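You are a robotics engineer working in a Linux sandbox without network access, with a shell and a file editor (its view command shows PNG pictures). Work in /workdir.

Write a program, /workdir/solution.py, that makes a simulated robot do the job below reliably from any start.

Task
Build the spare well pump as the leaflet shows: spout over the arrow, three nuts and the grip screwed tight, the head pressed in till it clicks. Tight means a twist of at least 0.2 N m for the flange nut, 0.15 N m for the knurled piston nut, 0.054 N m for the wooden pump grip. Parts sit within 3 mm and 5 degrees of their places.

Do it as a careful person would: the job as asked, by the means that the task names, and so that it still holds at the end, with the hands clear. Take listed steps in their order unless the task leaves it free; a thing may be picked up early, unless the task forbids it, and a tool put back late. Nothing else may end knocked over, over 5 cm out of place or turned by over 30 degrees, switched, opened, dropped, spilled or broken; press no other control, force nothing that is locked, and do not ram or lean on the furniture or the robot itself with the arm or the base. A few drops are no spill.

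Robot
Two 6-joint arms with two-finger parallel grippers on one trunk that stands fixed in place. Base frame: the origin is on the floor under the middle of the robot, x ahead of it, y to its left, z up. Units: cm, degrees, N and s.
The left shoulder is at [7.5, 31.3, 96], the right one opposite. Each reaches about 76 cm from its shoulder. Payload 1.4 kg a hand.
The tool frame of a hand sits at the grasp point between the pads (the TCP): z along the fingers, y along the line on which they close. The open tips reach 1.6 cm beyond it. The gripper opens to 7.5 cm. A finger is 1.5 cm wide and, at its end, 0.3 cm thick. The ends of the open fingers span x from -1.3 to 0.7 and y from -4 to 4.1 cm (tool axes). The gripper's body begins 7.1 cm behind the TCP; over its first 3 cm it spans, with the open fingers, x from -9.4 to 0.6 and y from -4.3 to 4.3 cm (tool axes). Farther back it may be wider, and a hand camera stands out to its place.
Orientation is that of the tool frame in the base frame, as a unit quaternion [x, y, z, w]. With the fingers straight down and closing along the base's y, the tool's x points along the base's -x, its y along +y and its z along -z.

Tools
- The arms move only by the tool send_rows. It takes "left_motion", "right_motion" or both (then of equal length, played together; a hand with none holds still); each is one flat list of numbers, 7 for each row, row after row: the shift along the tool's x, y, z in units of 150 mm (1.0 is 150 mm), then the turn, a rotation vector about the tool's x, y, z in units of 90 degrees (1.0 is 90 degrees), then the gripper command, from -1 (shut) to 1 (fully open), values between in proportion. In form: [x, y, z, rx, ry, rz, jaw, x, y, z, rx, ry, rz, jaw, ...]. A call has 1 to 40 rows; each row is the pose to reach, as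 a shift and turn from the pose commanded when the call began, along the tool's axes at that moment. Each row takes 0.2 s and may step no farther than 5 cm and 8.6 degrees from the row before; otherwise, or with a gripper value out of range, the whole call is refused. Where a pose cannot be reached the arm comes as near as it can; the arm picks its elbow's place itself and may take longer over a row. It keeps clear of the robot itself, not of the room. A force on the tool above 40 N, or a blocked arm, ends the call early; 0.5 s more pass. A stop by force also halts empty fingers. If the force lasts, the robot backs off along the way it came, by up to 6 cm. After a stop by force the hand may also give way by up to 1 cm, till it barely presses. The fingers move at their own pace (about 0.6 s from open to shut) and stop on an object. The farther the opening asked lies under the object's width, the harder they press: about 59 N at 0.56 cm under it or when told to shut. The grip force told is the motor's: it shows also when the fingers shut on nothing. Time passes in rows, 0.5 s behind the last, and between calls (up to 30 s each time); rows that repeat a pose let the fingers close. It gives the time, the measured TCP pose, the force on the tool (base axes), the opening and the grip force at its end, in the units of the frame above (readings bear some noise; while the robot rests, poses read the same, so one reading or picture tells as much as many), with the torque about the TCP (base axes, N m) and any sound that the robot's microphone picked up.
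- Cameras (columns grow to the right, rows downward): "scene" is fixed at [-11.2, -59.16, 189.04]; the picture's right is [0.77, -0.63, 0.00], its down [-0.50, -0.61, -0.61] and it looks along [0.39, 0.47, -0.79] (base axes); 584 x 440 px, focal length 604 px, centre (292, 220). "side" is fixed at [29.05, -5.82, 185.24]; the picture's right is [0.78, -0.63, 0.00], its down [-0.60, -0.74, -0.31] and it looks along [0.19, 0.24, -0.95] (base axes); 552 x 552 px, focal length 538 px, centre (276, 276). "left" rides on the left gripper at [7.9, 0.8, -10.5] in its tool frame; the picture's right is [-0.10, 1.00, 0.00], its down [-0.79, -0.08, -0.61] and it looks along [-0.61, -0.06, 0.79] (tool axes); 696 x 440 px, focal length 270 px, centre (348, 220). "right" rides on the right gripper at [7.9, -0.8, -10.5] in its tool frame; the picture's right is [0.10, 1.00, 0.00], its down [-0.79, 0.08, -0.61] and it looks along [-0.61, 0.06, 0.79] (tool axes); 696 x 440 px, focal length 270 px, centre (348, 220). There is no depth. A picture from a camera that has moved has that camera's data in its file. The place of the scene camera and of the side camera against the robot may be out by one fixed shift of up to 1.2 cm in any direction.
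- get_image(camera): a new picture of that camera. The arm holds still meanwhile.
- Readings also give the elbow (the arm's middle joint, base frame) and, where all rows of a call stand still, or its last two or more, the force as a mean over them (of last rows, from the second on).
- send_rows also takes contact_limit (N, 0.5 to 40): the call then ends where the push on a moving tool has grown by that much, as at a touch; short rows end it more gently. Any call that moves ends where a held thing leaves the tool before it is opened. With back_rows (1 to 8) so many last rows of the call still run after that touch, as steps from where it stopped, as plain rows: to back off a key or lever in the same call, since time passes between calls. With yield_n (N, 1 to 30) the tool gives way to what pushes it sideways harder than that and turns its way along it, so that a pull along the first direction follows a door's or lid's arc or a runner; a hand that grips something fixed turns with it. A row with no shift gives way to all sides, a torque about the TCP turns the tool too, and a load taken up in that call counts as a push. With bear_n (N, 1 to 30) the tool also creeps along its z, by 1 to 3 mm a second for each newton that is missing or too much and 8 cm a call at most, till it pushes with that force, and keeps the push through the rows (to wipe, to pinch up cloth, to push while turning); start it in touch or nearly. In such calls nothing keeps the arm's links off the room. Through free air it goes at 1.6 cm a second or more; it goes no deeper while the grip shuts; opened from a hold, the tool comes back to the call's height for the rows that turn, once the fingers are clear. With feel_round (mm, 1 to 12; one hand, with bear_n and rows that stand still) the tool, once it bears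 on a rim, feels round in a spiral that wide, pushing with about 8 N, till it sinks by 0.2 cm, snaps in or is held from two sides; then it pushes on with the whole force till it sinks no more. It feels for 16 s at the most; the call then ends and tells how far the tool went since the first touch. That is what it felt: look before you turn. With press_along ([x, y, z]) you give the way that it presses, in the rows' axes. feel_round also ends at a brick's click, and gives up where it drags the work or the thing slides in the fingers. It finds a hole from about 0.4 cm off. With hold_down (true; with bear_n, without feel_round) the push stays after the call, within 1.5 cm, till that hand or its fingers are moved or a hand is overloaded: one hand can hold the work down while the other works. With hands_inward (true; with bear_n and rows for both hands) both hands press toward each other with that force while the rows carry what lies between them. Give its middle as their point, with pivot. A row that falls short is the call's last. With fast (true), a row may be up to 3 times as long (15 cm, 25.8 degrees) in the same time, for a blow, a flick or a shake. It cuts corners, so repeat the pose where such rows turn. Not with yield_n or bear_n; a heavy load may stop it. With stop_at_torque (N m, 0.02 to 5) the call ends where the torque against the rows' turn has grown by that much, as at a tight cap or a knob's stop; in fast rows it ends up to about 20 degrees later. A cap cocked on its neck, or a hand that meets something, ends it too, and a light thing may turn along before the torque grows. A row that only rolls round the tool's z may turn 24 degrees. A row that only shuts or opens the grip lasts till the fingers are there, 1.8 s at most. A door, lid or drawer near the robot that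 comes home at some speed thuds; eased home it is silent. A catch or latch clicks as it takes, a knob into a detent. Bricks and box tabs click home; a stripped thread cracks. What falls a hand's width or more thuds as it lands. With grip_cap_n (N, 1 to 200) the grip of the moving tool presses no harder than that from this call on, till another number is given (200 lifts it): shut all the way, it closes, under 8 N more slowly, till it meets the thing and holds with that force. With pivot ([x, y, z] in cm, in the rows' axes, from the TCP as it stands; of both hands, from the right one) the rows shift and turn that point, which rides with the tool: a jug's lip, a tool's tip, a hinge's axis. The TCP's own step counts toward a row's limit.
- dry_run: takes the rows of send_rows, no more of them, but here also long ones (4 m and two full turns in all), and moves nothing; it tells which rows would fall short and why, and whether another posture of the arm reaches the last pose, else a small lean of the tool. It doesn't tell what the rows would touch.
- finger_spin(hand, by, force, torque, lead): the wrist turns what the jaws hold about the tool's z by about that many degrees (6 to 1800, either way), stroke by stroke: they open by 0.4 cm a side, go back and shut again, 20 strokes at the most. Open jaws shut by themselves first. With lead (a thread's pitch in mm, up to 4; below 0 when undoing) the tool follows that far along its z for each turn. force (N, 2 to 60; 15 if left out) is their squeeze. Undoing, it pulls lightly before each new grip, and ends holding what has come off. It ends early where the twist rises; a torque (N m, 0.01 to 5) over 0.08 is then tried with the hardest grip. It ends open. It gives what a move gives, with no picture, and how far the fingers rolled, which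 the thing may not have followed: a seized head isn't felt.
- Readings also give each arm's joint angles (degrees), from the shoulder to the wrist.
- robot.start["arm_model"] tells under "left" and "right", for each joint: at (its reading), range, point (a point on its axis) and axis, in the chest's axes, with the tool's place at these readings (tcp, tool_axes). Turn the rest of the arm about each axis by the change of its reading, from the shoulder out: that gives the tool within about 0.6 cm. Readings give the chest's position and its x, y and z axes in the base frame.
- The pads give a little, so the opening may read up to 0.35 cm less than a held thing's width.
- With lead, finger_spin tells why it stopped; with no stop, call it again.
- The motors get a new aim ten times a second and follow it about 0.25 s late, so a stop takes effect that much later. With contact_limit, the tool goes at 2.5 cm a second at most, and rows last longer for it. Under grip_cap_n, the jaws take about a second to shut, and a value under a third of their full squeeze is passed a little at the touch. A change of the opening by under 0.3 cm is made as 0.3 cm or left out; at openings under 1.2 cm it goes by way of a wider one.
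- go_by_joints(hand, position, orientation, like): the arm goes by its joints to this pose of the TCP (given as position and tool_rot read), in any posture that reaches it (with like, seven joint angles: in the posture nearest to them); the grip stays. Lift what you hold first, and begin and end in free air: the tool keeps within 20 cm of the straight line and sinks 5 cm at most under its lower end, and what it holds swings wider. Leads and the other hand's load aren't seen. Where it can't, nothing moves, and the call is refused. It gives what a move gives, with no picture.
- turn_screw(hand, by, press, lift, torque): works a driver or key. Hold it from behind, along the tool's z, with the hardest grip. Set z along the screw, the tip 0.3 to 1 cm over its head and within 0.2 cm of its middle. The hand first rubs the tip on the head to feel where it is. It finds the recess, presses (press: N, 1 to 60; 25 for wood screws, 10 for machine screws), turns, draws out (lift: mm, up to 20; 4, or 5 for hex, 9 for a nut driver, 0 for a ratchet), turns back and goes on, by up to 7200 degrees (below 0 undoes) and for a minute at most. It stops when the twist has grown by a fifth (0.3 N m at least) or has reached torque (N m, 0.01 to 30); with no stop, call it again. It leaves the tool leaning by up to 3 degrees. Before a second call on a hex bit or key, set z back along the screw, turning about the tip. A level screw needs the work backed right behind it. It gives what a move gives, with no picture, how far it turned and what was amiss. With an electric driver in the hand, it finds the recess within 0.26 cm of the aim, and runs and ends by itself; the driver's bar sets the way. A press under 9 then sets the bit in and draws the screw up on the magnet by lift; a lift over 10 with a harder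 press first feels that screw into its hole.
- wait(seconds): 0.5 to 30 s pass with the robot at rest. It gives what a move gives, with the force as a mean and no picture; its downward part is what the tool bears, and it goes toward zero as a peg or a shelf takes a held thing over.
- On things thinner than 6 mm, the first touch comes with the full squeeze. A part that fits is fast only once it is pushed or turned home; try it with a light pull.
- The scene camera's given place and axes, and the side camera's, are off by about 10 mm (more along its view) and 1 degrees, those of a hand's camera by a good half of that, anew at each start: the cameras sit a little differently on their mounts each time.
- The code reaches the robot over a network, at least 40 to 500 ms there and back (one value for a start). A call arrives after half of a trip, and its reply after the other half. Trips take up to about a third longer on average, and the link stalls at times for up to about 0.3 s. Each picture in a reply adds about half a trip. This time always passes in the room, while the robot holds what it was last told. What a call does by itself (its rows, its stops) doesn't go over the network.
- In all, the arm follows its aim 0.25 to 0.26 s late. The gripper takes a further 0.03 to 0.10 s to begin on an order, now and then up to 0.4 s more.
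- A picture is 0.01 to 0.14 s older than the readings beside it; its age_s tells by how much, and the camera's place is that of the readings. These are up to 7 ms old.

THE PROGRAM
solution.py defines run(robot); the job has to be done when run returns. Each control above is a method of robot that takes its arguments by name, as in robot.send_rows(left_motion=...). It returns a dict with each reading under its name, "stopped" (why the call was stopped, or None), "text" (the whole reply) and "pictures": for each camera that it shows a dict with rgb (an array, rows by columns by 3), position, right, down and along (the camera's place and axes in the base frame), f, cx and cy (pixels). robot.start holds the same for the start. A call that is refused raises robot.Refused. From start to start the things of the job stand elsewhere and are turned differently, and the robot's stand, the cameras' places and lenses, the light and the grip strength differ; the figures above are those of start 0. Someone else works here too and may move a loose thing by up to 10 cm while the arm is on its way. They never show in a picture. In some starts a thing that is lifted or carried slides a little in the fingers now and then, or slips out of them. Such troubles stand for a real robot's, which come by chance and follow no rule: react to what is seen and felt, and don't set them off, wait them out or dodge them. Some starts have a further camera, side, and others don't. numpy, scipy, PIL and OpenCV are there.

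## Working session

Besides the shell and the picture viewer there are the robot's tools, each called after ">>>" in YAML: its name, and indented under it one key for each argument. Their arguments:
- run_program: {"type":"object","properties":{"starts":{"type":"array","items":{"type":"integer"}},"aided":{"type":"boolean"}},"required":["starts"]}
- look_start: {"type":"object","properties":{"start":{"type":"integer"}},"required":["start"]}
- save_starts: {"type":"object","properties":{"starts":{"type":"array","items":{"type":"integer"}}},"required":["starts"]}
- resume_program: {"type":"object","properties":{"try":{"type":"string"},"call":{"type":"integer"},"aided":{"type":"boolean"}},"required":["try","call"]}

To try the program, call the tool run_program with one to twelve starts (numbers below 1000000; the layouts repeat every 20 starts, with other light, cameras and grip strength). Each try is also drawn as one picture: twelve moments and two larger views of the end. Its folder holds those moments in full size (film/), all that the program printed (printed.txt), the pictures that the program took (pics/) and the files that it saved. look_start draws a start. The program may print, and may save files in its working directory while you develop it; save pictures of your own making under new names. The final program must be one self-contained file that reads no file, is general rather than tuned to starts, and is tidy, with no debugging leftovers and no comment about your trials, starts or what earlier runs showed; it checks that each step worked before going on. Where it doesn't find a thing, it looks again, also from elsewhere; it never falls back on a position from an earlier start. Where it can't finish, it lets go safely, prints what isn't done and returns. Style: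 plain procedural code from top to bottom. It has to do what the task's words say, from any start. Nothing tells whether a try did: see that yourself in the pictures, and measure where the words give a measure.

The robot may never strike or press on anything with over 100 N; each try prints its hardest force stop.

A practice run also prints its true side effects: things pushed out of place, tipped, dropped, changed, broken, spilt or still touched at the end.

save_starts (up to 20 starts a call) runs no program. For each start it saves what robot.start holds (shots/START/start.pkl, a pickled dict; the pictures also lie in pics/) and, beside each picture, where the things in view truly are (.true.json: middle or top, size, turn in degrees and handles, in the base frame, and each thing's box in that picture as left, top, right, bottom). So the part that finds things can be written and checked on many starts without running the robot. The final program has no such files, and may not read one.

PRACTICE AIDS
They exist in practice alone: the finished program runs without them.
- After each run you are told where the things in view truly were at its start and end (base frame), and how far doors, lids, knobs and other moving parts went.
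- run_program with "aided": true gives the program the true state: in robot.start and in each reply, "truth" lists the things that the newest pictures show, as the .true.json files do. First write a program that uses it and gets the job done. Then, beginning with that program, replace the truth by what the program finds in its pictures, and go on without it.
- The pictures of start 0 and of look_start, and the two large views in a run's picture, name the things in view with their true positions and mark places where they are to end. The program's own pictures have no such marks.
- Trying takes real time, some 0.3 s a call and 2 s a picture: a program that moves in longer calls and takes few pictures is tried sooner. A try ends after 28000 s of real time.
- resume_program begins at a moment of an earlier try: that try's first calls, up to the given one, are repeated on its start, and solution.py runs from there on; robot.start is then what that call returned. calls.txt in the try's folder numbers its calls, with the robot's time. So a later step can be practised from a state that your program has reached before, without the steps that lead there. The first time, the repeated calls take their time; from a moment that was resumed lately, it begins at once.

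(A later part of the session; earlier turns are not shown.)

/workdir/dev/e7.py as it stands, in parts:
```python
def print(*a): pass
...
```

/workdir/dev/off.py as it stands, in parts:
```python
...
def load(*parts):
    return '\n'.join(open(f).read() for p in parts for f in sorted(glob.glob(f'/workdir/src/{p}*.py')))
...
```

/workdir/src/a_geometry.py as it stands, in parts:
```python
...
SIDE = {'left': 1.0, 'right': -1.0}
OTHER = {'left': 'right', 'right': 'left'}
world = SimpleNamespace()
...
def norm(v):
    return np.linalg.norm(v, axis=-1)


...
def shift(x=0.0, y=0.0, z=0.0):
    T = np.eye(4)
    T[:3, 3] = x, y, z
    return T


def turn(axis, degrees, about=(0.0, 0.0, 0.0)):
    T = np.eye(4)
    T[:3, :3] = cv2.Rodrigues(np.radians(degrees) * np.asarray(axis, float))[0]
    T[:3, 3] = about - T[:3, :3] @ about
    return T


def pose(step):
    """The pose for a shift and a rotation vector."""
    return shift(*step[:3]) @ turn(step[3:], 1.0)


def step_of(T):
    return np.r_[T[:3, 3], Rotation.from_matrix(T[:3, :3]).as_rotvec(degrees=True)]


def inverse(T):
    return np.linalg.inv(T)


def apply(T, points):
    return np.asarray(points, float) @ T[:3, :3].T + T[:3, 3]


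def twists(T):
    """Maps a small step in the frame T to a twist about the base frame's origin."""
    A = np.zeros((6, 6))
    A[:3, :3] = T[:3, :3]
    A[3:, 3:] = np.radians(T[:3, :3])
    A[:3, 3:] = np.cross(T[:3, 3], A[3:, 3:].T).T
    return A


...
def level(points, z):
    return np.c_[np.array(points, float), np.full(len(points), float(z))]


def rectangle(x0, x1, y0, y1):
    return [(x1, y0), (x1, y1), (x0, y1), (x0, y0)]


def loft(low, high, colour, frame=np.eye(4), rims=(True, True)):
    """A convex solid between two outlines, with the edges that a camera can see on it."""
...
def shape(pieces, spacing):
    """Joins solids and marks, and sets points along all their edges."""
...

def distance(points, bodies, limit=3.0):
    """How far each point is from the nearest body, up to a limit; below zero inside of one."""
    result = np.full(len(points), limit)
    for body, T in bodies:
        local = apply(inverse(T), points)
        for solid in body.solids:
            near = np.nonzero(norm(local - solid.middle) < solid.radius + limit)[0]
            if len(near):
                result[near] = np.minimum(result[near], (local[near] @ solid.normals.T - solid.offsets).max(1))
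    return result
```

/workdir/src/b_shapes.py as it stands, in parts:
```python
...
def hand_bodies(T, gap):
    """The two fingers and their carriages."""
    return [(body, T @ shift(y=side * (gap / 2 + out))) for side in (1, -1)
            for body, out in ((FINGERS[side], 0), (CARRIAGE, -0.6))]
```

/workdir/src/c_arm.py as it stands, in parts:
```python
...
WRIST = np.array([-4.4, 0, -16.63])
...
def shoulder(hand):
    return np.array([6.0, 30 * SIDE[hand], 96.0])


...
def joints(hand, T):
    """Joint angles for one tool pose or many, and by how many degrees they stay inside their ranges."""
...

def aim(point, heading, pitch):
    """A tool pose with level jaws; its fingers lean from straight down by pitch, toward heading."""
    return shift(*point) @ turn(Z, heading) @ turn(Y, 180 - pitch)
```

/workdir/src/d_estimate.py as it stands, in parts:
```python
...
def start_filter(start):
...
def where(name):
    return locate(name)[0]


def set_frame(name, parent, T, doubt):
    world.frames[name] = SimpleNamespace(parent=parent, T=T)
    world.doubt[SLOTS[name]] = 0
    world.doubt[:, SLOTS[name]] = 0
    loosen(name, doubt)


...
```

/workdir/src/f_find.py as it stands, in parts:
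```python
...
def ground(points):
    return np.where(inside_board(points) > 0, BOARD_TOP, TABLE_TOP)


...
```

```bash
cd /workdir; cat dev/lib0.py dev/e7.py; cat dev/off.py dev/t_find.py dev/lay.py
```

```text
import numpy as np, cv2, pickle, os, time
from scipy.spatial.transform import Rotation as Rot
np.set_printoptions(precision=2, suppress=True, linewidth=160)
CMD = {}
JAW = {'left': 1.0, 'right': 1.0}
LAST = {}
LOG = []
SIDE = {'left': 1.0, 'right': -1.0}
def ik(h, p, R):
    W = np.asarray(p, float) + R @ np.array([-4.4, 0, -16.63]) - np.array([6, 30 * SIDE[h], 96])
    phi = np.arctan2(W[1], W[0])
    A = Rot.from_euler('z', -phi).as_matrix() @ R
    z = A[:, 2]
    th = np.arctan2(z[0], z[2]) % (2 * np.pi)
    de = np.arcsin(np.clip(z[1], -1, 1))
    B = (Rot.from_euler('y', th - np.pi).as_matrix() @ Rot.from_euler('x', de).as_matrix()).T @ A
    rho = np.arctan2(-B[1, 0], -B[0, 0])
    r = np.hypot(W[0], W[1]) - 2 - 7.4 * np.sin(th)
    hh = W[2] - 7.4 * np.cos(th)
    c = (r * r + hh * hh - 26.4 ** 2 - 25.224 ** 2) / (2 * 26.4 * 25.224)
    if abs(c) > 1: return None
    e = np.arccos(c)
    q2 = np.arctan2(r, hh) - np.arctan2(25.224 * np.sin(e), 26.4 + 25.224 * np.cos(e))
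    q4 = e + np.radians(13.76)
    s = SIDE[h]
    return np.degrees([-s * phi, q2, 0, q4, th - q2 - q4, np.pi / 2 + s * de, s * rho])
def margin(h, p, R):
    q = ik(h, p, R)
    if q is None: return -99
    return min(q[1] + 88, 118 - q[1], q[3] - 25, 175 - q[3], 88 - abs(q[4]), 88 - abs(q[5] - 90), 118 - abs(q[6]))
def pose_of(r, h):
    return np.array(r[h + '_position'], float), Rot.from_quat(r[h + '_tool_rot']).as_matrix()
def init(robot):
    for h in ('left', 'right'):
        CMD[h] = pose_of(robot.start, h)
    LAST['r'] = robot.start
def down(yaw=0.0, pitch=0.0, roll=0.0):
    R0 = np.diag([-1.0, 1.0, -1.0])
    return Rot.from_euler('z', yaw, degrees=True).as_matrix() @ Rot.from_euler('y', -pitch, degrees=True).as_matrix() @ Rot.from_euler('x', roll, degrees=True).as_matrix() @ R0
def rows_to(h, p, R, jaw, step=3.0, turn=7.0, hold=0):
    p0, R0 = CMD[h]
    d = R0.T @ (np.asarray(p, float) - p0)
    w = Rot.from_matrix(R0.T @ R).as_rotvec(degrees=True)
    n = int(max(1, np.ceil(np.linalg.norm(d) / step), np.ceil(np.linalg.norm(w) / turn)))
    rows = []
    for i in list(range(1, n + 1)) + [n] * hold:
        rows += list(d * i / n / 15) + list(w * i / n / 90) + [jaw]
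        mg = margin(h, p0 + R0 @ d * i / n, R0 @ Rot.from_rotvec(w * i / n, degrees=True).as_matrix())
        if mg < 0: print('   margin', i, n, mg)
    return [float(v) for v in rows]
def extra(r):
    return [l for l in r['text'].split('\n') if not l.startswith(('t:', 'left_', 'right_', 'chest', 'left joints allow', 'right joints allow'))]
def move(robot, h, p, R=None, jaw=None, step=3.0, turn=7.0, hold=0, **kw):
    if R is None: R = CMD[h][1]
    if jaw is not None: JAW[h] = jaw
    r = robot.send_rows(**{h + '_motion': rows_to(h, p, R, JAW[h], step, turn, hold)}, **kw)
    CMD[h] = (np.asarray(p, float), R)
    LAST['r'] = r
    pm, Rm = pose_of(r, h)
    print(h, 'cmd', np.asarray(p, float), 'err', pm - p, 'rot', Rot.from_matrix(Rm @ R.T).as_rotvec(degrees=True), 'F', r[h + '_force'], 'T', r[h + '_wrist_torque'], 'gap', r[h + '_finger_gap'], 't', r['t'], extra(r))
    if 'commanded pose is now the measured' in r['text']:
        CMD[h] = (pm, Rm)
    return r
def snap(robot, cam, tag):
    r = robot.get_image(camera=cam)
    LOG.append((tag, r, LAST['r']))
    return r
def dump():
    pickle.dump(LOG, open('log.pkl', 'wb'))
def print(*a): pass
def run(robot):
    init(robot)
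    for h in ('right', 'left'):
        move(robot, h, [24, 40 * SIDE[h], 102], down(0, 10), step=4.5, turn=8.5)
    for h in ('left', 'right'):
        s = SIDE[h]
        for p, yaw, pitch, jaw in (([32, 10, 108], 0, 25, -1), ([34, 15, 100], 35, 10, 1), ([38, 28, 100], 0, 15, -1), ([36, 22, 101], -65, 18, 1)):
            move(robot, h, [p[0], p[1] * s, p[2]], down(yaw * s, pitch), step=4.5, turn=8.5, hold=3, jaw=jaw)
            snap(robot, h, 'v')
        move(robot, h, [24, 40 * SIDE[h], 102], down(0, 10), step=4.5, turn=8.5)
    LOG.append(('start', robot.start, robot.start))
    dump()
import pickle,glob,sys,os,time
def load(*parts):
    return '\n'.join(open(f).read() for p in parts for f in sorted(glob.glob(f'/workdir/src/{p}*.py')))
exec(compile(load('[a-z]'),'sol','exec'))
np.set_printoptions(precision=2, suppress=True, linewidth=180)
TN={'pump foot':'foot','rubber gasket':'gasket','brass poppet':'poppet','pump barrel':'barrel','pump piston':'piston','leather seal':'seal','flange nut':'nut','knurled piston nut':'knurl','pump head':'head','wooden pump grip':'grip','pump board':'board'}
MID={'foot':(-0.7,0,3.2),'gasket':(0,0,.15),'poppet':(0,0,1.62),'barrel':(2.65,0,6.22),'piston':(0,0,8.25),'seal':(0,0,.7),'nut':(0,0,.8),'knurl':(0,0,1.3),'head':(0,0,1.38),'grip':(0,0,1.94),'board':(0,0,0)}
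def truth_poses(L):
    out={}
    for t in L:
        n=TN[t['name']]; T=shift(*t['centre'])@turn(Z,t['yaw']-90)@shift(*-np.array(MID[n]))
        if n=='nut':
            n='nut1' if 'nut1' not in out or norm(out['nut1'][0][:3,3]-T[:3,3])<0.5 else 'nut2'
        out[n]=(T,t.get('tilt',0))
    if 'head' in out and 'gasket' in out and 'board' not in out:
        G=out['gasket'][0]; B=G@shift(-10,29,-0.8); out['board']=(B,0)
    if 'board' in out and out['board'][0][0,0]<0: out['board']=(out['board'][0]@turn(Z,180),0)
    return out
def draw(view,names=None,k=2,gamma=1):
    im=cv2.resize((view.rgb[:,:,::-1]**gamma*255).astype(np.uint8),None,fx=k,fy=k,interpolation=cv2.INTER_CUBIC)
    bodies=scene_bodies({})
    for (body,T),(idx,o) in zip(bodies,visible_edges(view,bodies,bodies)):
        if body is CARRIAGE or not len(idx): continue
        for u in trace(view,body,T,idx).pixels: cv2.circle(im,tuple(((u+0.5)*k-0.5).round().astype(int)),0 if k<3 else 1,(0,255,0),-1)
    return im[::-1,::-1].copy()
def rep(r): return ' '.join(f'{n}:{v.size:.0f}/{v.met:.2f}/{v.tint:.2f}' for n,v in r.items())
from off import *
from lay import layout
out={}
for d in sorted(glob.glob('../runs/009_*')+glob.glob('../runs/007_*')):
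    s=int(d.split('start')[1])
    if len(sys.argv)>1 and str(s) not in sys.argv: continue
    L=pickle.load(open(d+'/log.pkl','rb'))
    st=L[-1][1] if L[-1][0]=='start' else pickle.load(open(f'../shots/{s}/start.pkl','rb'))
    L=[l for l in L if l[0]!='start']; t0=time.time()
    start_filter(st); TP=truth_poses(layout(s%20)); V=[]
    for tag,r,last in L:
        h=list(r['pictures'])[0]
        for k in HANDS: note_pose(k,read_pose(last,k)); world.gap[k]=last[k+'_finger_gap']
        v=new_view(h,r['pictures'][h]); paint(v); v.raw=r['pictures'][h]['rgb']
        if 'board' not in world.frames: find_board(v)
        digest(v); V.append(v)
    t1=time.time(); search(('foot','barrel','gasket','head','grip'),V); digest_again(V); t2=time.time()
    search(('piston','poppet','knurl','seal','nut1','nut2'),V); R=digest_again(V); t3=time.time()
    B=TP['board'][0]@inverse(where('board')); txt=''
    for n in PARTS:
        if n not in world.frames: txt+=f' {n}:MISSING'; continue
        T=B@where(n); mid=MID[n.rstrip('12')]
        e=min(norm(apply(T,mid)-apply(TP[m][0],mid)) for m in TP if m.rstrip('12')==n.rstrip('12'))
        txt+=f' {n[:3]} {world.scores[n]:.2f}/{e:.2f}'+(f'/t{between(T[:3,2],Z):.0f}v{TP[n][1]}' if TP[n][1]>3 or between(T[:3,2],Z)>2 else '')+(f'/y{wrap(bearing(T[:3,0])-bearing(TP[n][0][:3,0])):.0f}' if n in('foot','barrel') else '')
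    print(s,f'{t1-t0:.0f}+{t2-t1:.0f}+{t3-t2:.0f}s',txt); print('     poor:',[(i,n,round(float(x.met),2),round(float(x.tint),2)) for i,r in enumerate(R) for n,x in r.items() if poor(x)])
    out[s]=([dict(hand=v.hand,raw=v.raw,T=v.T,read=v.read[v.hand],gap=v.gap[v.hand],lens=world.frames[v.hand+' lens'].T.copy(),mount=world.mount[v.hand],met=np.mean([x.met for x in r.values()])) for v,r in zip(V,R)],{n:where(n) for n in world.frames if n in SHAPES})
    if len(sys.argv)>1:
        for i,v in enumerate(V): cv2.imwrite(f'../v/b{i}.png',draw(v))
if len(sys.argv)==1: pickle.dump(out,open('boot.pkl','wb'))
import json,glob,cv2,numpy as np
def layout(s):
    T={}
    for f in glob.glob(f'/workdir/shots/{s}/pics/*.true.json'):
        d=json.load(open(f)); L=d if isinstance(d,list) else d.get('things',d)
        for t in L: T[(t['name'],tuple(t['centre']))]=t
    return list(T.values())
if __name__=='__main__':
  tiles=[]
  for s in range(20):
    L=layout(s); im=np.full((250,440,3),255,np.uint8); k=3.6
    P=lambda p:(int(220-(p[1]-3)*k),int(250-(p[0]-20)*k))
    hd=[t for t in L if t['name']=='pump head'][0]['centre']
    def rect(c,sz,yaw,col):
        a=np.radians(yaw); u=np.array([np.cos(a),np.sin(a)]); w=np.array([-u[1],u[0]])
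        cv2.polylines(im,[np.array([P(np.array(c[:2])+i*u*sz[0]/2+j*w*sz[1]/2) for i,j in((1,1),(1,-1),(-1,-1),(-1,1))])],True,col,1); return w
    rect([hd[0]-4,hd[1]+34],[84,32],-90,(150,150,150))
    for t in L:
        n=t['name']
        if 'board' in n: continue
        if any(w in n for w in('foot','gasket','barrel','grip')) or t.get('tilt',0)>50:
            w=rect(t['centre'],t['size'],t['yaw'],(0,0,0))
            if 'foot' in n: cv2.arrowedLine(im,P(t['centre']),P(np.array(t['centre'][:2])-6*w),(0,0,255),1); cv2.putText(im,str(int(t['yaw']+90)),P(t['centre']),0,0.45,(255,0,0),1)
            if t.get('tilt',0)>50: print(s,t)
        else:
            cv2.circle(im,P(t['centre']),int(t['size'][0]/2*k),(0,0,0),1)
        if not any(w in n for w in('foot','gasket','barrel','grip','head')): cv2.putText(im,{'brass poppet':'pop','flange nut':'n','knurled piston nut':'K','leather seal':'S','pump piston':'PIS'}[n],P(np.array(t['centre'][:2])+[1,-2]),0,0.4,(0,120,0),1)
    cv2.circle(im,P([49,2]),3,(0,0,255),-1)
    for b in (30,-30): cv2.circle(im,P([6,b]),int(54*k),(220,200,200),1)
    cv2.putText(im,str(s),(5,20),0,0.6,(0,0,255),2); tiles.append(im)
  cv2.imwrite('/workdir/v/a.png',np.vstack([np.hstack(tiles[i:i+4]) for i in range(0,20,4)]))
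```

View /workdir/start0/pics/000_scene.png

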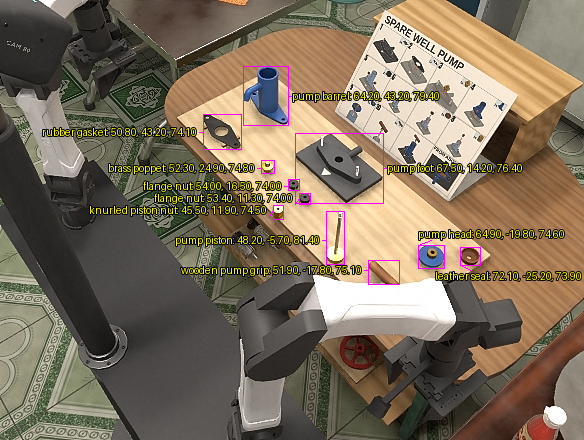

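View /workdir/start0/pics/000_side.png

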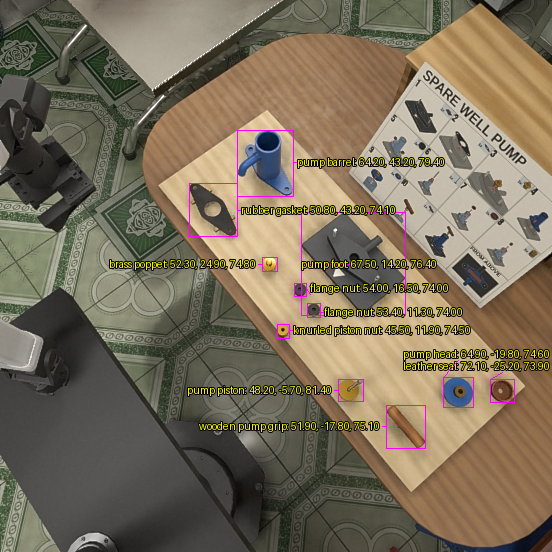

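```bash
cd /workdir; ls runs; ls runs/00[1-4]*/pics | head -60; ls v | head -50; cd dev; python lay.py
```

```text
002_start1
003_start1
004_start1
005_start1
006_start1
007_start1
007_start12
007_start7
008_start0
009_start20
009_start22
009_start23
009_start26
009_start27
009_start29
009_start30
009_start33
009_start34
009_start35
009_start37
009_start39
runs/002_start1/pics:
000_left.json
000_left.png
000_right.json
000_right.png
000_scene.json
000_scene.png
000_side.json
000_side.png
003_left.json
003_left.png
006_left.json
006_left.png
008_left.json
008_left.png
010_left.json
010_left.png
012_left.json
012_left.png
015_left.json
015_left.png
020_left.json
020_left.png
024_left.json
024_left.png
029_left.json
029_left.png
034_left.json
034_left.png
039_left.json
039_left.png
043_left.json
043_left.png
050_right.json
050_right.png
055_right.json
055_right.png
059_right.json
059_right.png
064_right.json
064_right.png
069_right.json
069_right.png

runs/003_start1/pics:
000_left.json
000_left.png
000_right.json
000_right.png
000_scene.json
000_scene.png
000_side.json
000_side.png
003_left.json
003_left.png

runs/004_start1/pics:
000_left.json
000_left.png
000_right.json
a.png
a0.png
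a1.png
a2.png
a3.png
b1.png
b2.png
b3.png
b4.png
b5.png
b6.png
b7.png
b8.png
scene0.png
scene1.png
scene2.png
scene3.png
side0.png
side1.png
side2.png
side3.png
2 {'name': 'knurled piston nut', 'centre': [38.2, -14.3, 73.2], 'size': [2.5, 2.5, 2.6], 'yaw': -84.0, 'tilt': 90, 'foot_top_z': [71.5, 74.8], 'box': [137, 168, 166, 192]}
9 {'name': 'pump piston', 'centre': [47.1, -51.4, 73.2], 'size': [4.1, 4.1, 16.5], 'yaw': -166.0, 'tilt': 97, 'foot_top_z': [69.4, 76.9], 'box': [11, 224, 99, 247]}
15 {'name': 'knurled piston nut', 'centre': [43.0, 31.0, 73.2], 'size': [2.5, 2.5, 2.6], 'yaw': 93.0, 'tilt': 90, 'foot_top_z': [71.5, 74.8], 'box': [431, 157, 448, 179]}
19 {'name': 'pump piston', 'centre': [59.3, -40.1, 73.2], 'size': [4.1, 4.1, 16.5], 'yaw': 147.0, 'tilt': 96, 'foot_top_z': [70.0, 76.5], 'box': [42, 231, 120, 253]}
```

View /workdir/v/a.png

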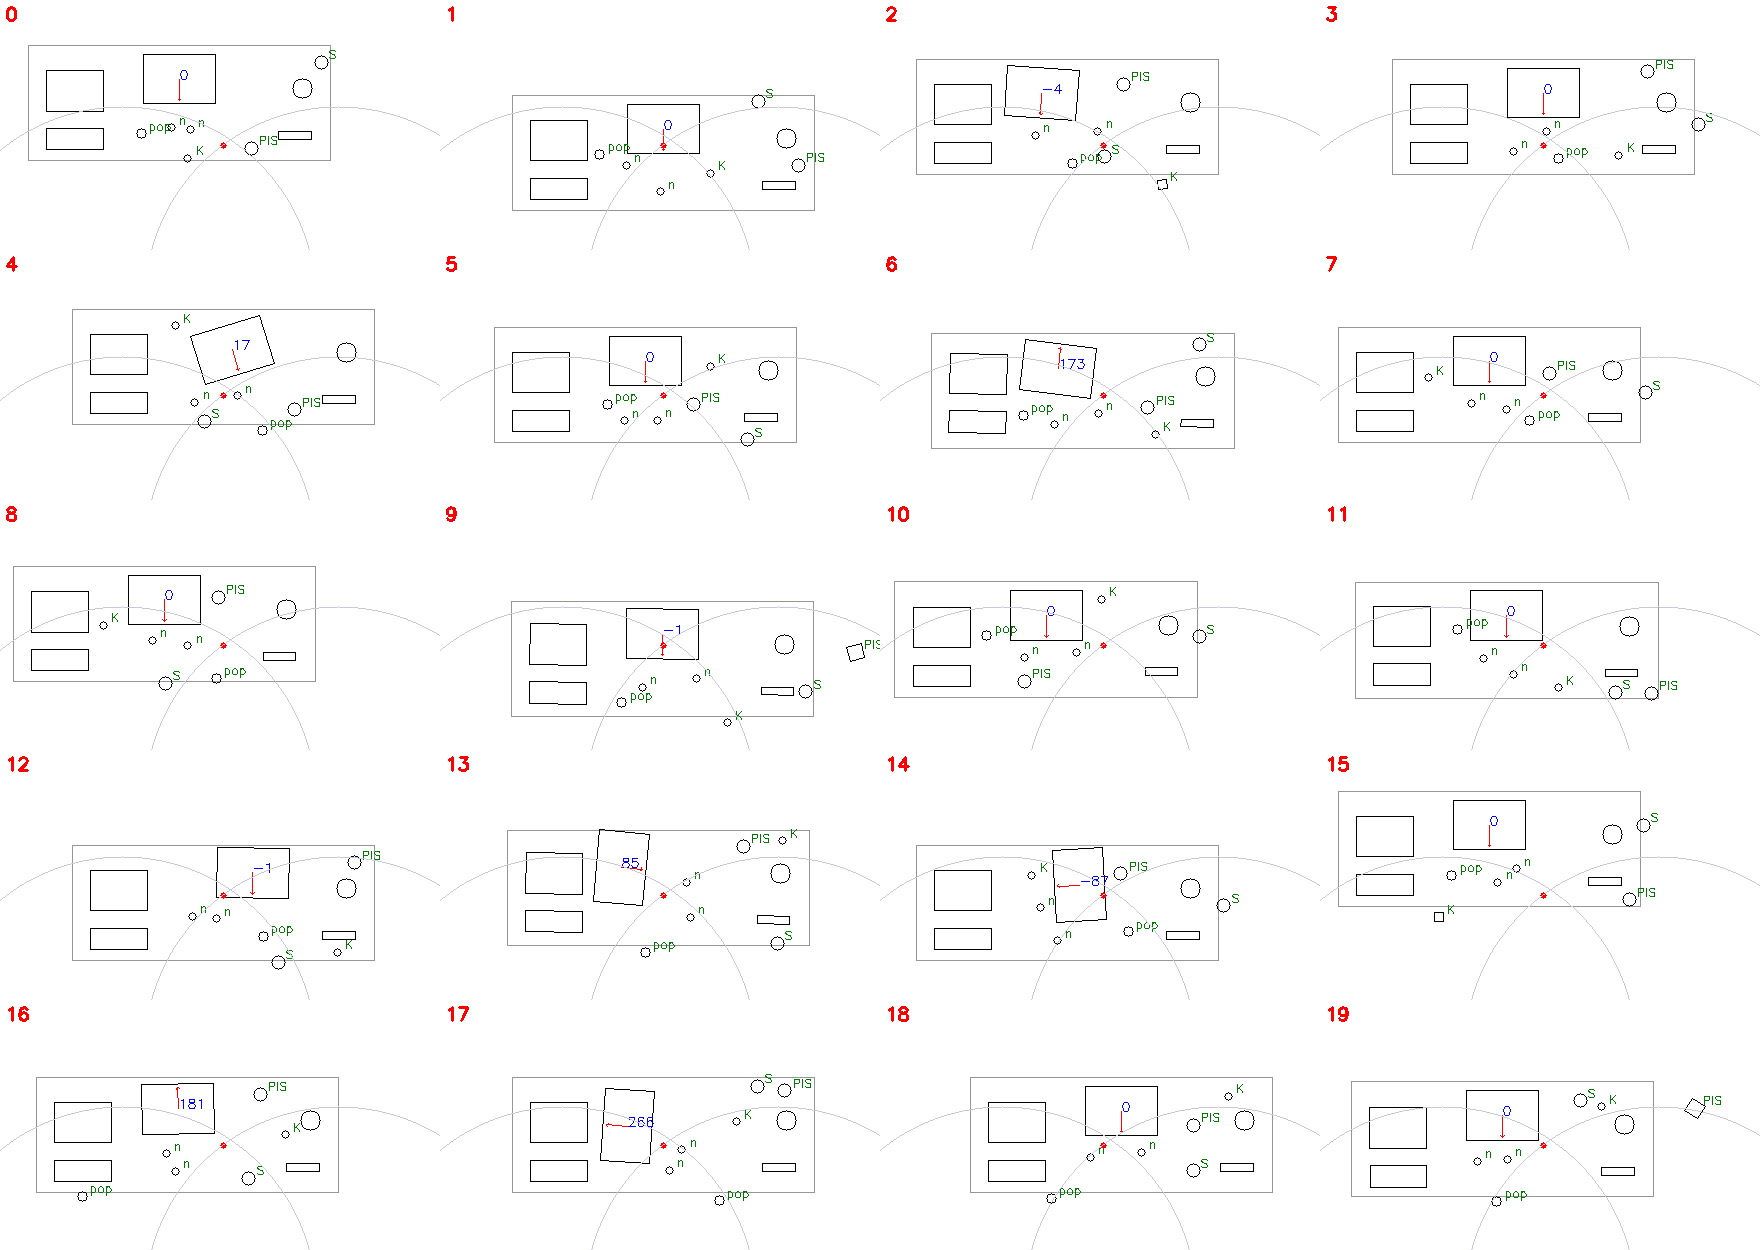

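```bash
cd /workdir; python - <<'E'
import cv2,glob,numpy as np
fs=sorted(glob.glob('runs/002_start1/pics/0*_left.png'))+sorted(glob.glob('runs/002_start1/pics/0*_right.png'))
t=[cv2.putText(cv2.resize(cv2.imread(f)[::-1,::-1].copy(),None,fx=.5,fy=.5),f[-13:],(5,20),0,.6,(0,0,255),2) for f in fs]
while len(t)%5: t.append(t[0]*0)
cv2.imwrite('v/a.png',np.vstack([np.hstack(t[i:i+5]) for i in range(0,len(t),5)]))
E
```

```text
(no output)
```

View /workdir/v/a.png

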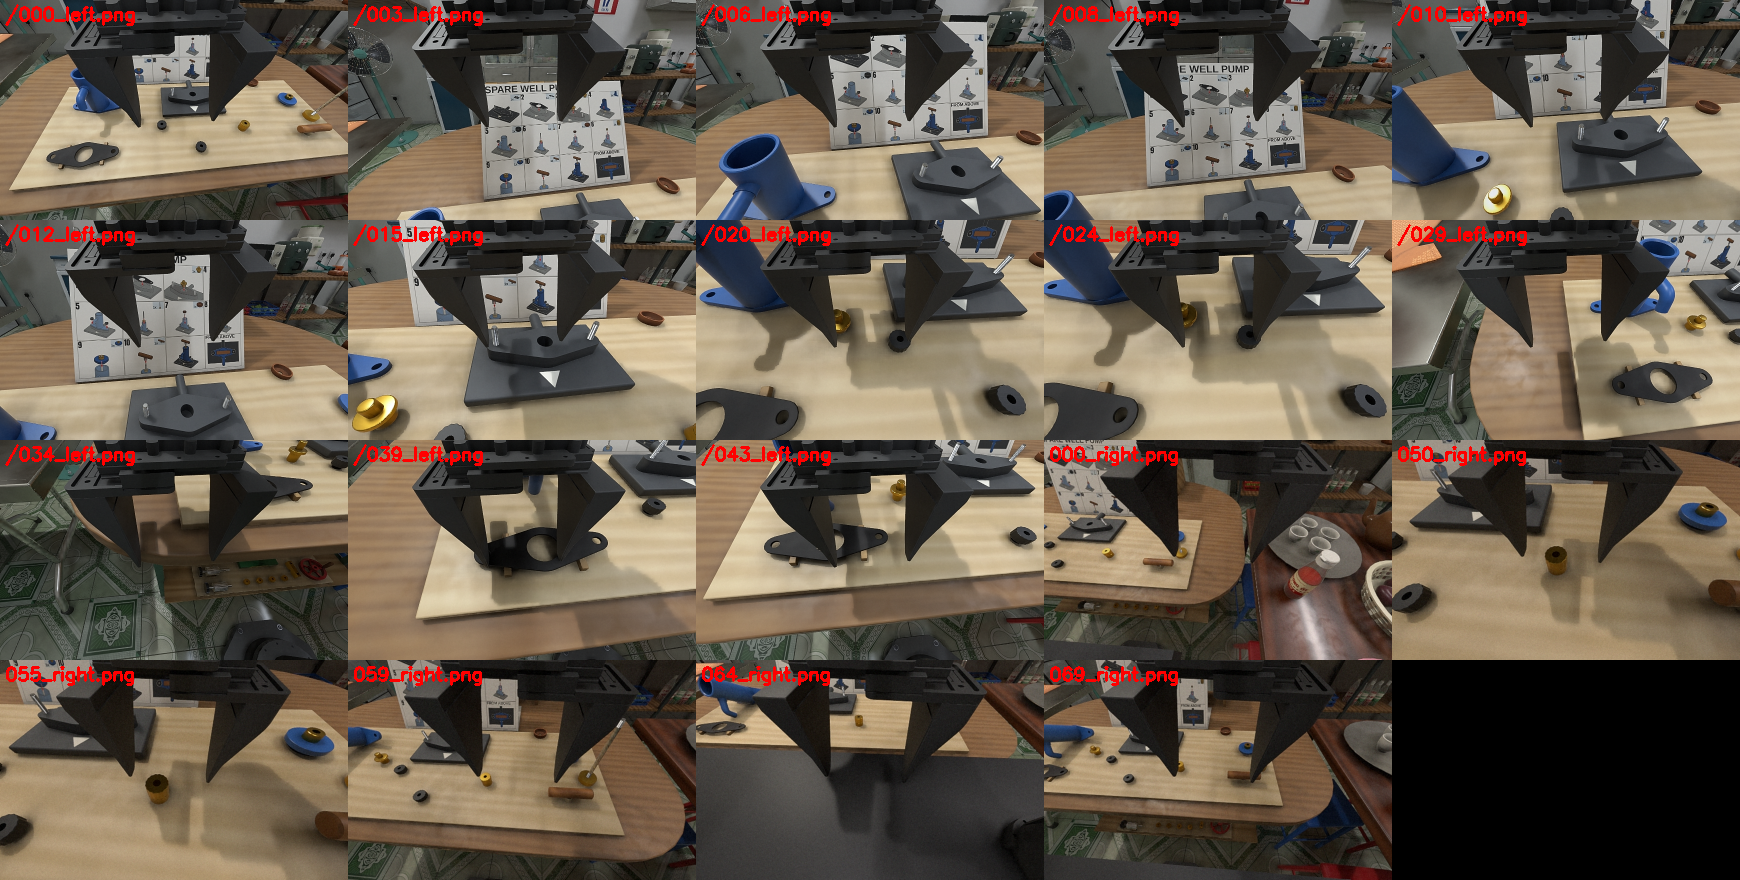

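```bash
cd /workdir; python - <<'E'
import cv2,glob,numpy as np
a=cv2.imread('runs/002_start1/pics/012_left.png')[::-1,::-1][90:340,130:510]
b=cv2.imread('runs/002_start1/pics/008_left.png')[::-1,::-1][130:380,170:550]
cv2.imwrite('v/a.png',cv2.resize(np.vstack([a,b]),None,fx=3,fy=3,interpolation=cv2.INTER_LANCZOS4))
E
```

```text
(no output)
```

View /workdir/v/a.png

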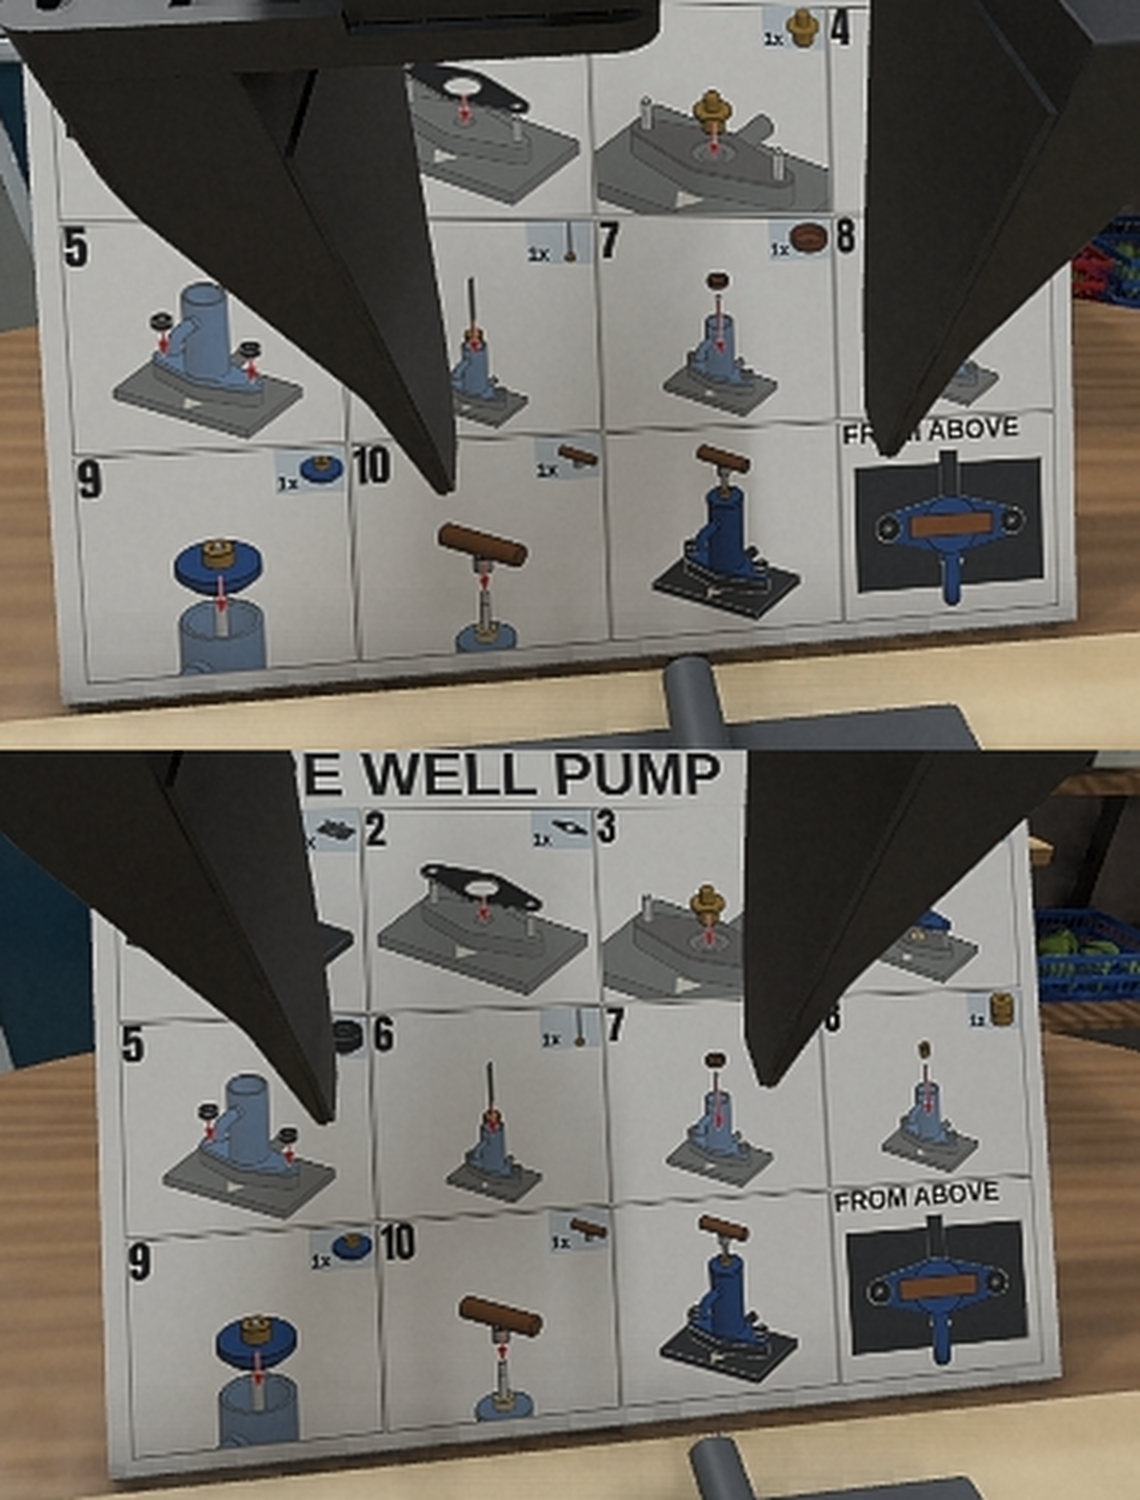

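```bash
cd /workdir; python - <<'E'
import re
s=open('src/a_geometry.py').read()
old=s[s.index("def distance(points"):]
new='''def distance(points, bodies, limit=3.0):
    """How far each point is from the nearest body, up to a limit; below zero inside of one."""
    result = np.full(len(points), limit)
    for body, T in bodies:
        for solid in body.solids:
            away = points - apply(T, solid.middle)
            near = np.nonzero(np.einsum('ij,ij->i', away, away) < (solid.radius + limit) ** 2)[0]
            if len(near):
                local = (points[near] - T[:3, 3]) @ T[:3, :3]
                result[near] = np.minimum(result[near], (local @ solid.normals.T - solid.offsets).max(1))
    return result
'''
s=s.replace(old,new)
s=s.replace('''def twists(T):''','''def glide(start, end, step=3.0, angle=7.0):
    """Evenly spaced poses on the straight way from start to end."""
    whole = step_of(inverse(start) @ end)
    count = int(np.ceil(max(norm(whole[:3]) / step, norm(whole[3:]) / angle, 1)))
    return [start @ pose(whole * i / count) for i in range(1, count + 1)]


def twists(T):''')
open('src/a_geometry.py','w').write(s)
s=open('src/c_arm.py').read()
s=s.replace('''def aim(point''','''def forearm(hand, T):
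    """For many tool poses, points along the forearm and the wrist."""
    base, lift, elbow, wrist = np.radians(joints(hand, T)[0].T[:4])
    out = np.c_[np.cos(base), np.sin(base), 0 * base]
    bend = shoulder(hand) + out * (2 + 26.4 * np.sin(lift))[:, None] + Z * 26.4 * np.cos(lift)[:, None]
    centre = T[:, :3, 3] + T[:, :3, :3] @ WRIST
    tilt = (lift + elbow + wrist)[:, None]
    joint = centre - 7.4 * (out * np.sin(tilt) + Z * np.cos(tilt))
    return np.stack([joint + share * (bend - joint) for share in (0, 0.25, 0.5, 0.75, 1)], 1)


def aim(point''')
open('src/c_arm.py','w').write(s)
E
cat > src/g_plan.py <<'E'


# ---------------------------------------------------------------- keeping clear

LEAFLET = shape([loft(level(rectangle(16.5, 45, -23, 23), -1.2), level(rectangle(31, 45, -23, 23), 27), WOOD)], 50.0)
# Balls that cover the gripper's body, its wrist and its camera: x, y, z and radius.
BALLS = np.array([(x, y, -8.2, 2.2) for x in (-7.4, -4.3, -1.2) for y in (-2.3, 2.3)]
                 + [(-4.4, 0, -12, 3.2), (-4.4, 0, -16.6, 3.6), (-8.5, 0, -16.6, 4.2), (0.5, 0, -11, 1.0),
                    (3, 0, -11, 0.8), (5.5, 0, -11, 0.8), (8.5, 0.8, -11.2, 1.6)])


def hand_balls(hand, poses, gap):
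    """Middles and radii of balls that cover a hand and its forearm, for many poses."""
    points = [apply(shift(y=side * gap / 2), FINGERS[side].at[::3]) for side in (1, -1)]
    points += [[(x, side * (gap / 2 + 2.8), z) for x in (-9.3, -6, -2.5, 0.9) for z in (-6, -9)] for side in (1, -1)]
    points = np.vstack(points + [BALLS[:, :3] * (1, SIDE[hand], 1)])
    radii = np.r_[np.zeros(len(points) - len(BALLS)), BALLS[:, 3], np.full(5, 4.5)]
    middles = points @ poses[:, :3, :3].transpose(0, 2, 1) + poses[:, None, :3, 3]
    return np.concatenate([middles, forearm(hand, poses)], 1), radii


def carried(hand):
    return [name for name in PARTS if name in world.frames and world.frames[name].parent == hand]


def obstacles(skip=()):
    bodies = [(SHAPES[name], where(name)) for name in PARTS if name in world.frames and name not in skip]
    return bodies + ([(LEAFLET, where('board'))] if 'board' in world.frames else [])


def clearance(hand, poses, gap, bodies, load=(), other=None):
    """For each pose, how far the hand and its load stay from the top, the bodies and the other hand; -9 out of reach."""
    poses = np.array(poses)
    result = np.full(len(poses), -9.0)
    reached = joints(hand, reading_for_many(hand, poses))[1] > 3
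    if reached.any():
        poses = poses[reached]
        middles, radii = hand_balls(hand, poses, gap)
        if len(load):
            middles = np.concatenate([middles, load @ poses[:, :3, :3].transpose(0, 2, 1) + poses[:, None, :3, 3]], 1)
            radii = np.r_[radii, np.zeros(len(load))]
        points = middles.reshape(-1, 3)
        free = np.minimum(distance(points, bodies, 7.0), points[:, 2] - ground(points) + 0.3)
        if other is not None:
            free = np.minimum(free, distance_to_hand(points, OTHER[hand], other))
        result[reached] = (free.reshape(len(poses), -1) - radii).min(1)
    return result


def distance_to_hand(points, hand, T):
    middles, radii = hand_balls(hand, T[None], world.gap[hand])
    result = distance(points, hand_bodies(T, world.gap[hand]), 7.0)
    for middle, radius in zip(middles[0][radii > 0], radii[radii > 0]):
        result = np.minimum(result, norm(points - middle) - radius)
    return result


def reading_for_many(hand, poses):
    """A quick guess at the readings for many poses, good enough to judge the reach."""
    poses = poses @ (inverse(where(hand)) @ shift(*world.errors[hand][18:]) @ world.read[hand])
    poses[:, :3, 3] -= world.errors[hand][18:]
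    return poses
E
cat > dev/t_stroke.py <<'E'
from off import *
st=pickle.load(open('../shots/1/start.pkl','rb')); start_filter(st)
set_frame('board',None,shift(52,5,73.2),np.zeros(6))
def runs(ok,hs):
    best=(0,0,0); i=0
    while i<len(ok):
        if ok[i]:
            j=i
            while j+1<len(ok) and ok[j+1]: j+=1
            best=max(best,(hs[j]-hs[i],hs[i],hs[j])); i=j
        i+=1
    return '%d..%d'%best[1:] if best[0] else '-'
hs=np.arange(-180,181,5)
for x,y in((42,0),(46,0),(50,0),(52,0),(50,4),(50,-4)):
    F=shift(x,y,73.2)@turn(Z,180); set_frame('foot',None,F,np.zeros(6)); set_frame('barrel',None,F@shift(z=3.8),np.zeros(6))
    set_frame('piston',None,F@shift(z=14.3),np.zeros(6))
    t0=time.time()
    print('pump',x,y)
    for tag,pt,gap,skip,ps in(('nut',(x,y+6.6,78.8),3.6,('piston',),(25,35,45,55,65)),('knurl',(x,y,91.3),3.4,('piston',),(45,60,75,90)),('rod',(x,y,101),2,('piston',),(45,60,75,90,105)),('top',(x,y,105),2,('piston',),(45,60,75,90,105)),('grip',(x,y,97.7),3,('piston',),(30,45,60,75))):
        out=''
        for p in ps:
            P=[aim(pt,h,p)@shift(-.15,0,-.8) for h in hs]
            c=clearance('left',P,gap,obstacles(skip))
            out+=f'  p{p}: '+runs(c>0.35,hs)
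        print('   ',tag,out)
print(time.time()-t0)
E
cd dev; OMP_NUM_THREADS=1 python t_stroke.py
```

```text
pump 42 0
    nut   p25: -  p35: -105..-85  p45: -100..-90  p55: -95..-90  p65: -
    knurl   p45: -120..40  p60: -115..40  p75: -110..35  p90: -25..20
    rod   p45: -105..25  p60: -110..30  p75: -110..30  p90: -100..20  p105: -
    top   p45: -100..20  p60: -105..25  p75: -105..25  p90: -100..20  p105: -65..-15
    grip   p30: -105..30  p45: -110..30  p60: -110..35  p75: -110..30
pump 46 0
    nut   p25: -  p35: -105..-85  p45: -100..-90  p55: -95..-90  p65: -
    knurl   p45: -115..40  p60: -110..40  p75: -110..35  p90: -100..25
    rod   p45: -95..25  p60: -105..30  p75: -105..30  p90: -100..25  p105: -
    top   p45: -85..15  p60: -100..25  p75: -105..30  p90: -100..25  p105: -70..-5
    grip   p30: -90..15  p45: -105..30  p60: -105..35  p75: -105..35
pump 50 0
    nut   p25: -  p35: -105..-85  p45: -100..-90  p55: -95..-90  p65: -
    knurl   p45: -100..35  p60: -105..35  p75: -105..35  p90: -95..30
    rod   p45: -85..15  p60: -95..25  p75: -100..30  p90: -95..30  p105: -
    top   p45: -70..5  p60: -90..20  p75: -100..30  p90: -95..30  p105: -75..5
    grip   p30: -60..-10  p45: -90..20  p60: -100..30  p75: -100..35
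pump 52 0
    nut   p25: -  p35: -105..-85  p45: -100..-90  p55: -95..-90  p65: -
    knurl   p45: -95..30  p60: -100..35  p75: -100..35  p90: -95..30
    rod   p45: -75..10  p60: -90..25  p75: -100..30  p90: -95..30  p105: -60..-5
    top   p45: -60..-5  p60: -85..20  p75: -95..30  p90: -95..30  p105: -75..10
    grip   p30: -  p45: -85..20  p60: -95..30  p75: -100..35
pump 50 4
    nut   p25: -  p35: -105..-85  p45: -100..-90  p55: -95..-90  p65: -
    knurl   p45: -105..45  p60: -105..45  p75: -100..40  p90: -90..30
    rod   p45: -85..25  p60: -95..35  p75: -100..40  p90: -90..30  p105: -
    top   p45: -75..15  p60: -90..30  p75: -95..35  p90: -90..30  p105: -65..5
    grip   p30: -75..15  p45: -95..35  p60: -100..40  p75: -100..40
pump 50 -4
    nut   p25: -  p35: -105..-85  p45: -100..-90  p55: -95..-90  p65: -
    knurl   p45: -95..20  p60: -105..30  p75: -105..30  p90: -100..25
    rod   p45: -75..0  p60: -95..20  p75: -100..25  p90: -100..25  p105: -70..-5
    top   p45: -60..-15  p60: -90..15  p75: -100..25  p90: -100..25  p105: -80..10
    grip   p30: -  p45: -85..10  p60: -100..25  p75: -105..30
0.10286092758178711
```

```bash
cd /workdir/dev; sed -i "s/(x,y+6.6,78.8)/(x,y+6.6,79.2)/; s/(25,35,45,55,65)/(35,45,50,55,60,65,70)/; s/,(42,0),(46,0)/XX/; s/((42,0),(46,0),(50,0),(52,0),(50,4),(50,-4))/((46,0),(50,0),(53,0),(50,4),(50,-4))/" t_stroke.py; OMP_NUM_THREADS=1 python t_stroke.py | grep -E "pump|nut"
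```

```text
pump 46 0
    nut   p35: -105..-75  p45: -125..-30  p50: -120..-15  p55: -120..-5  p60: -115..0  p65: -110..5  p70: -105..5
pump 50 0
    nut   p35: -105..-75  p45: -115..-30  p50: -115..-15  p55: -110..-5  p60: -110..0  p65: -110..5  p70: -105..5
pump 53 0
    nut   p35: -105..-75  p45: -105..-30  p50: -105..-15  p55: -105..-5  p60: -105..0  p65: -100..5  p70: -100..5
pump 50 4
    nut   p35: -105..-75  p45: -115..-30  p50: -115..-15  p55: -110..-5  p60: -110..0  p65: -105..5  p70: -100..5
pump 50 -4
    nut   p35: -105..-75  p45: -115..-30  p50: -110..-15  p55: -110..-5  p60: -110..0  p65: -110..5  p70: -105..5
```

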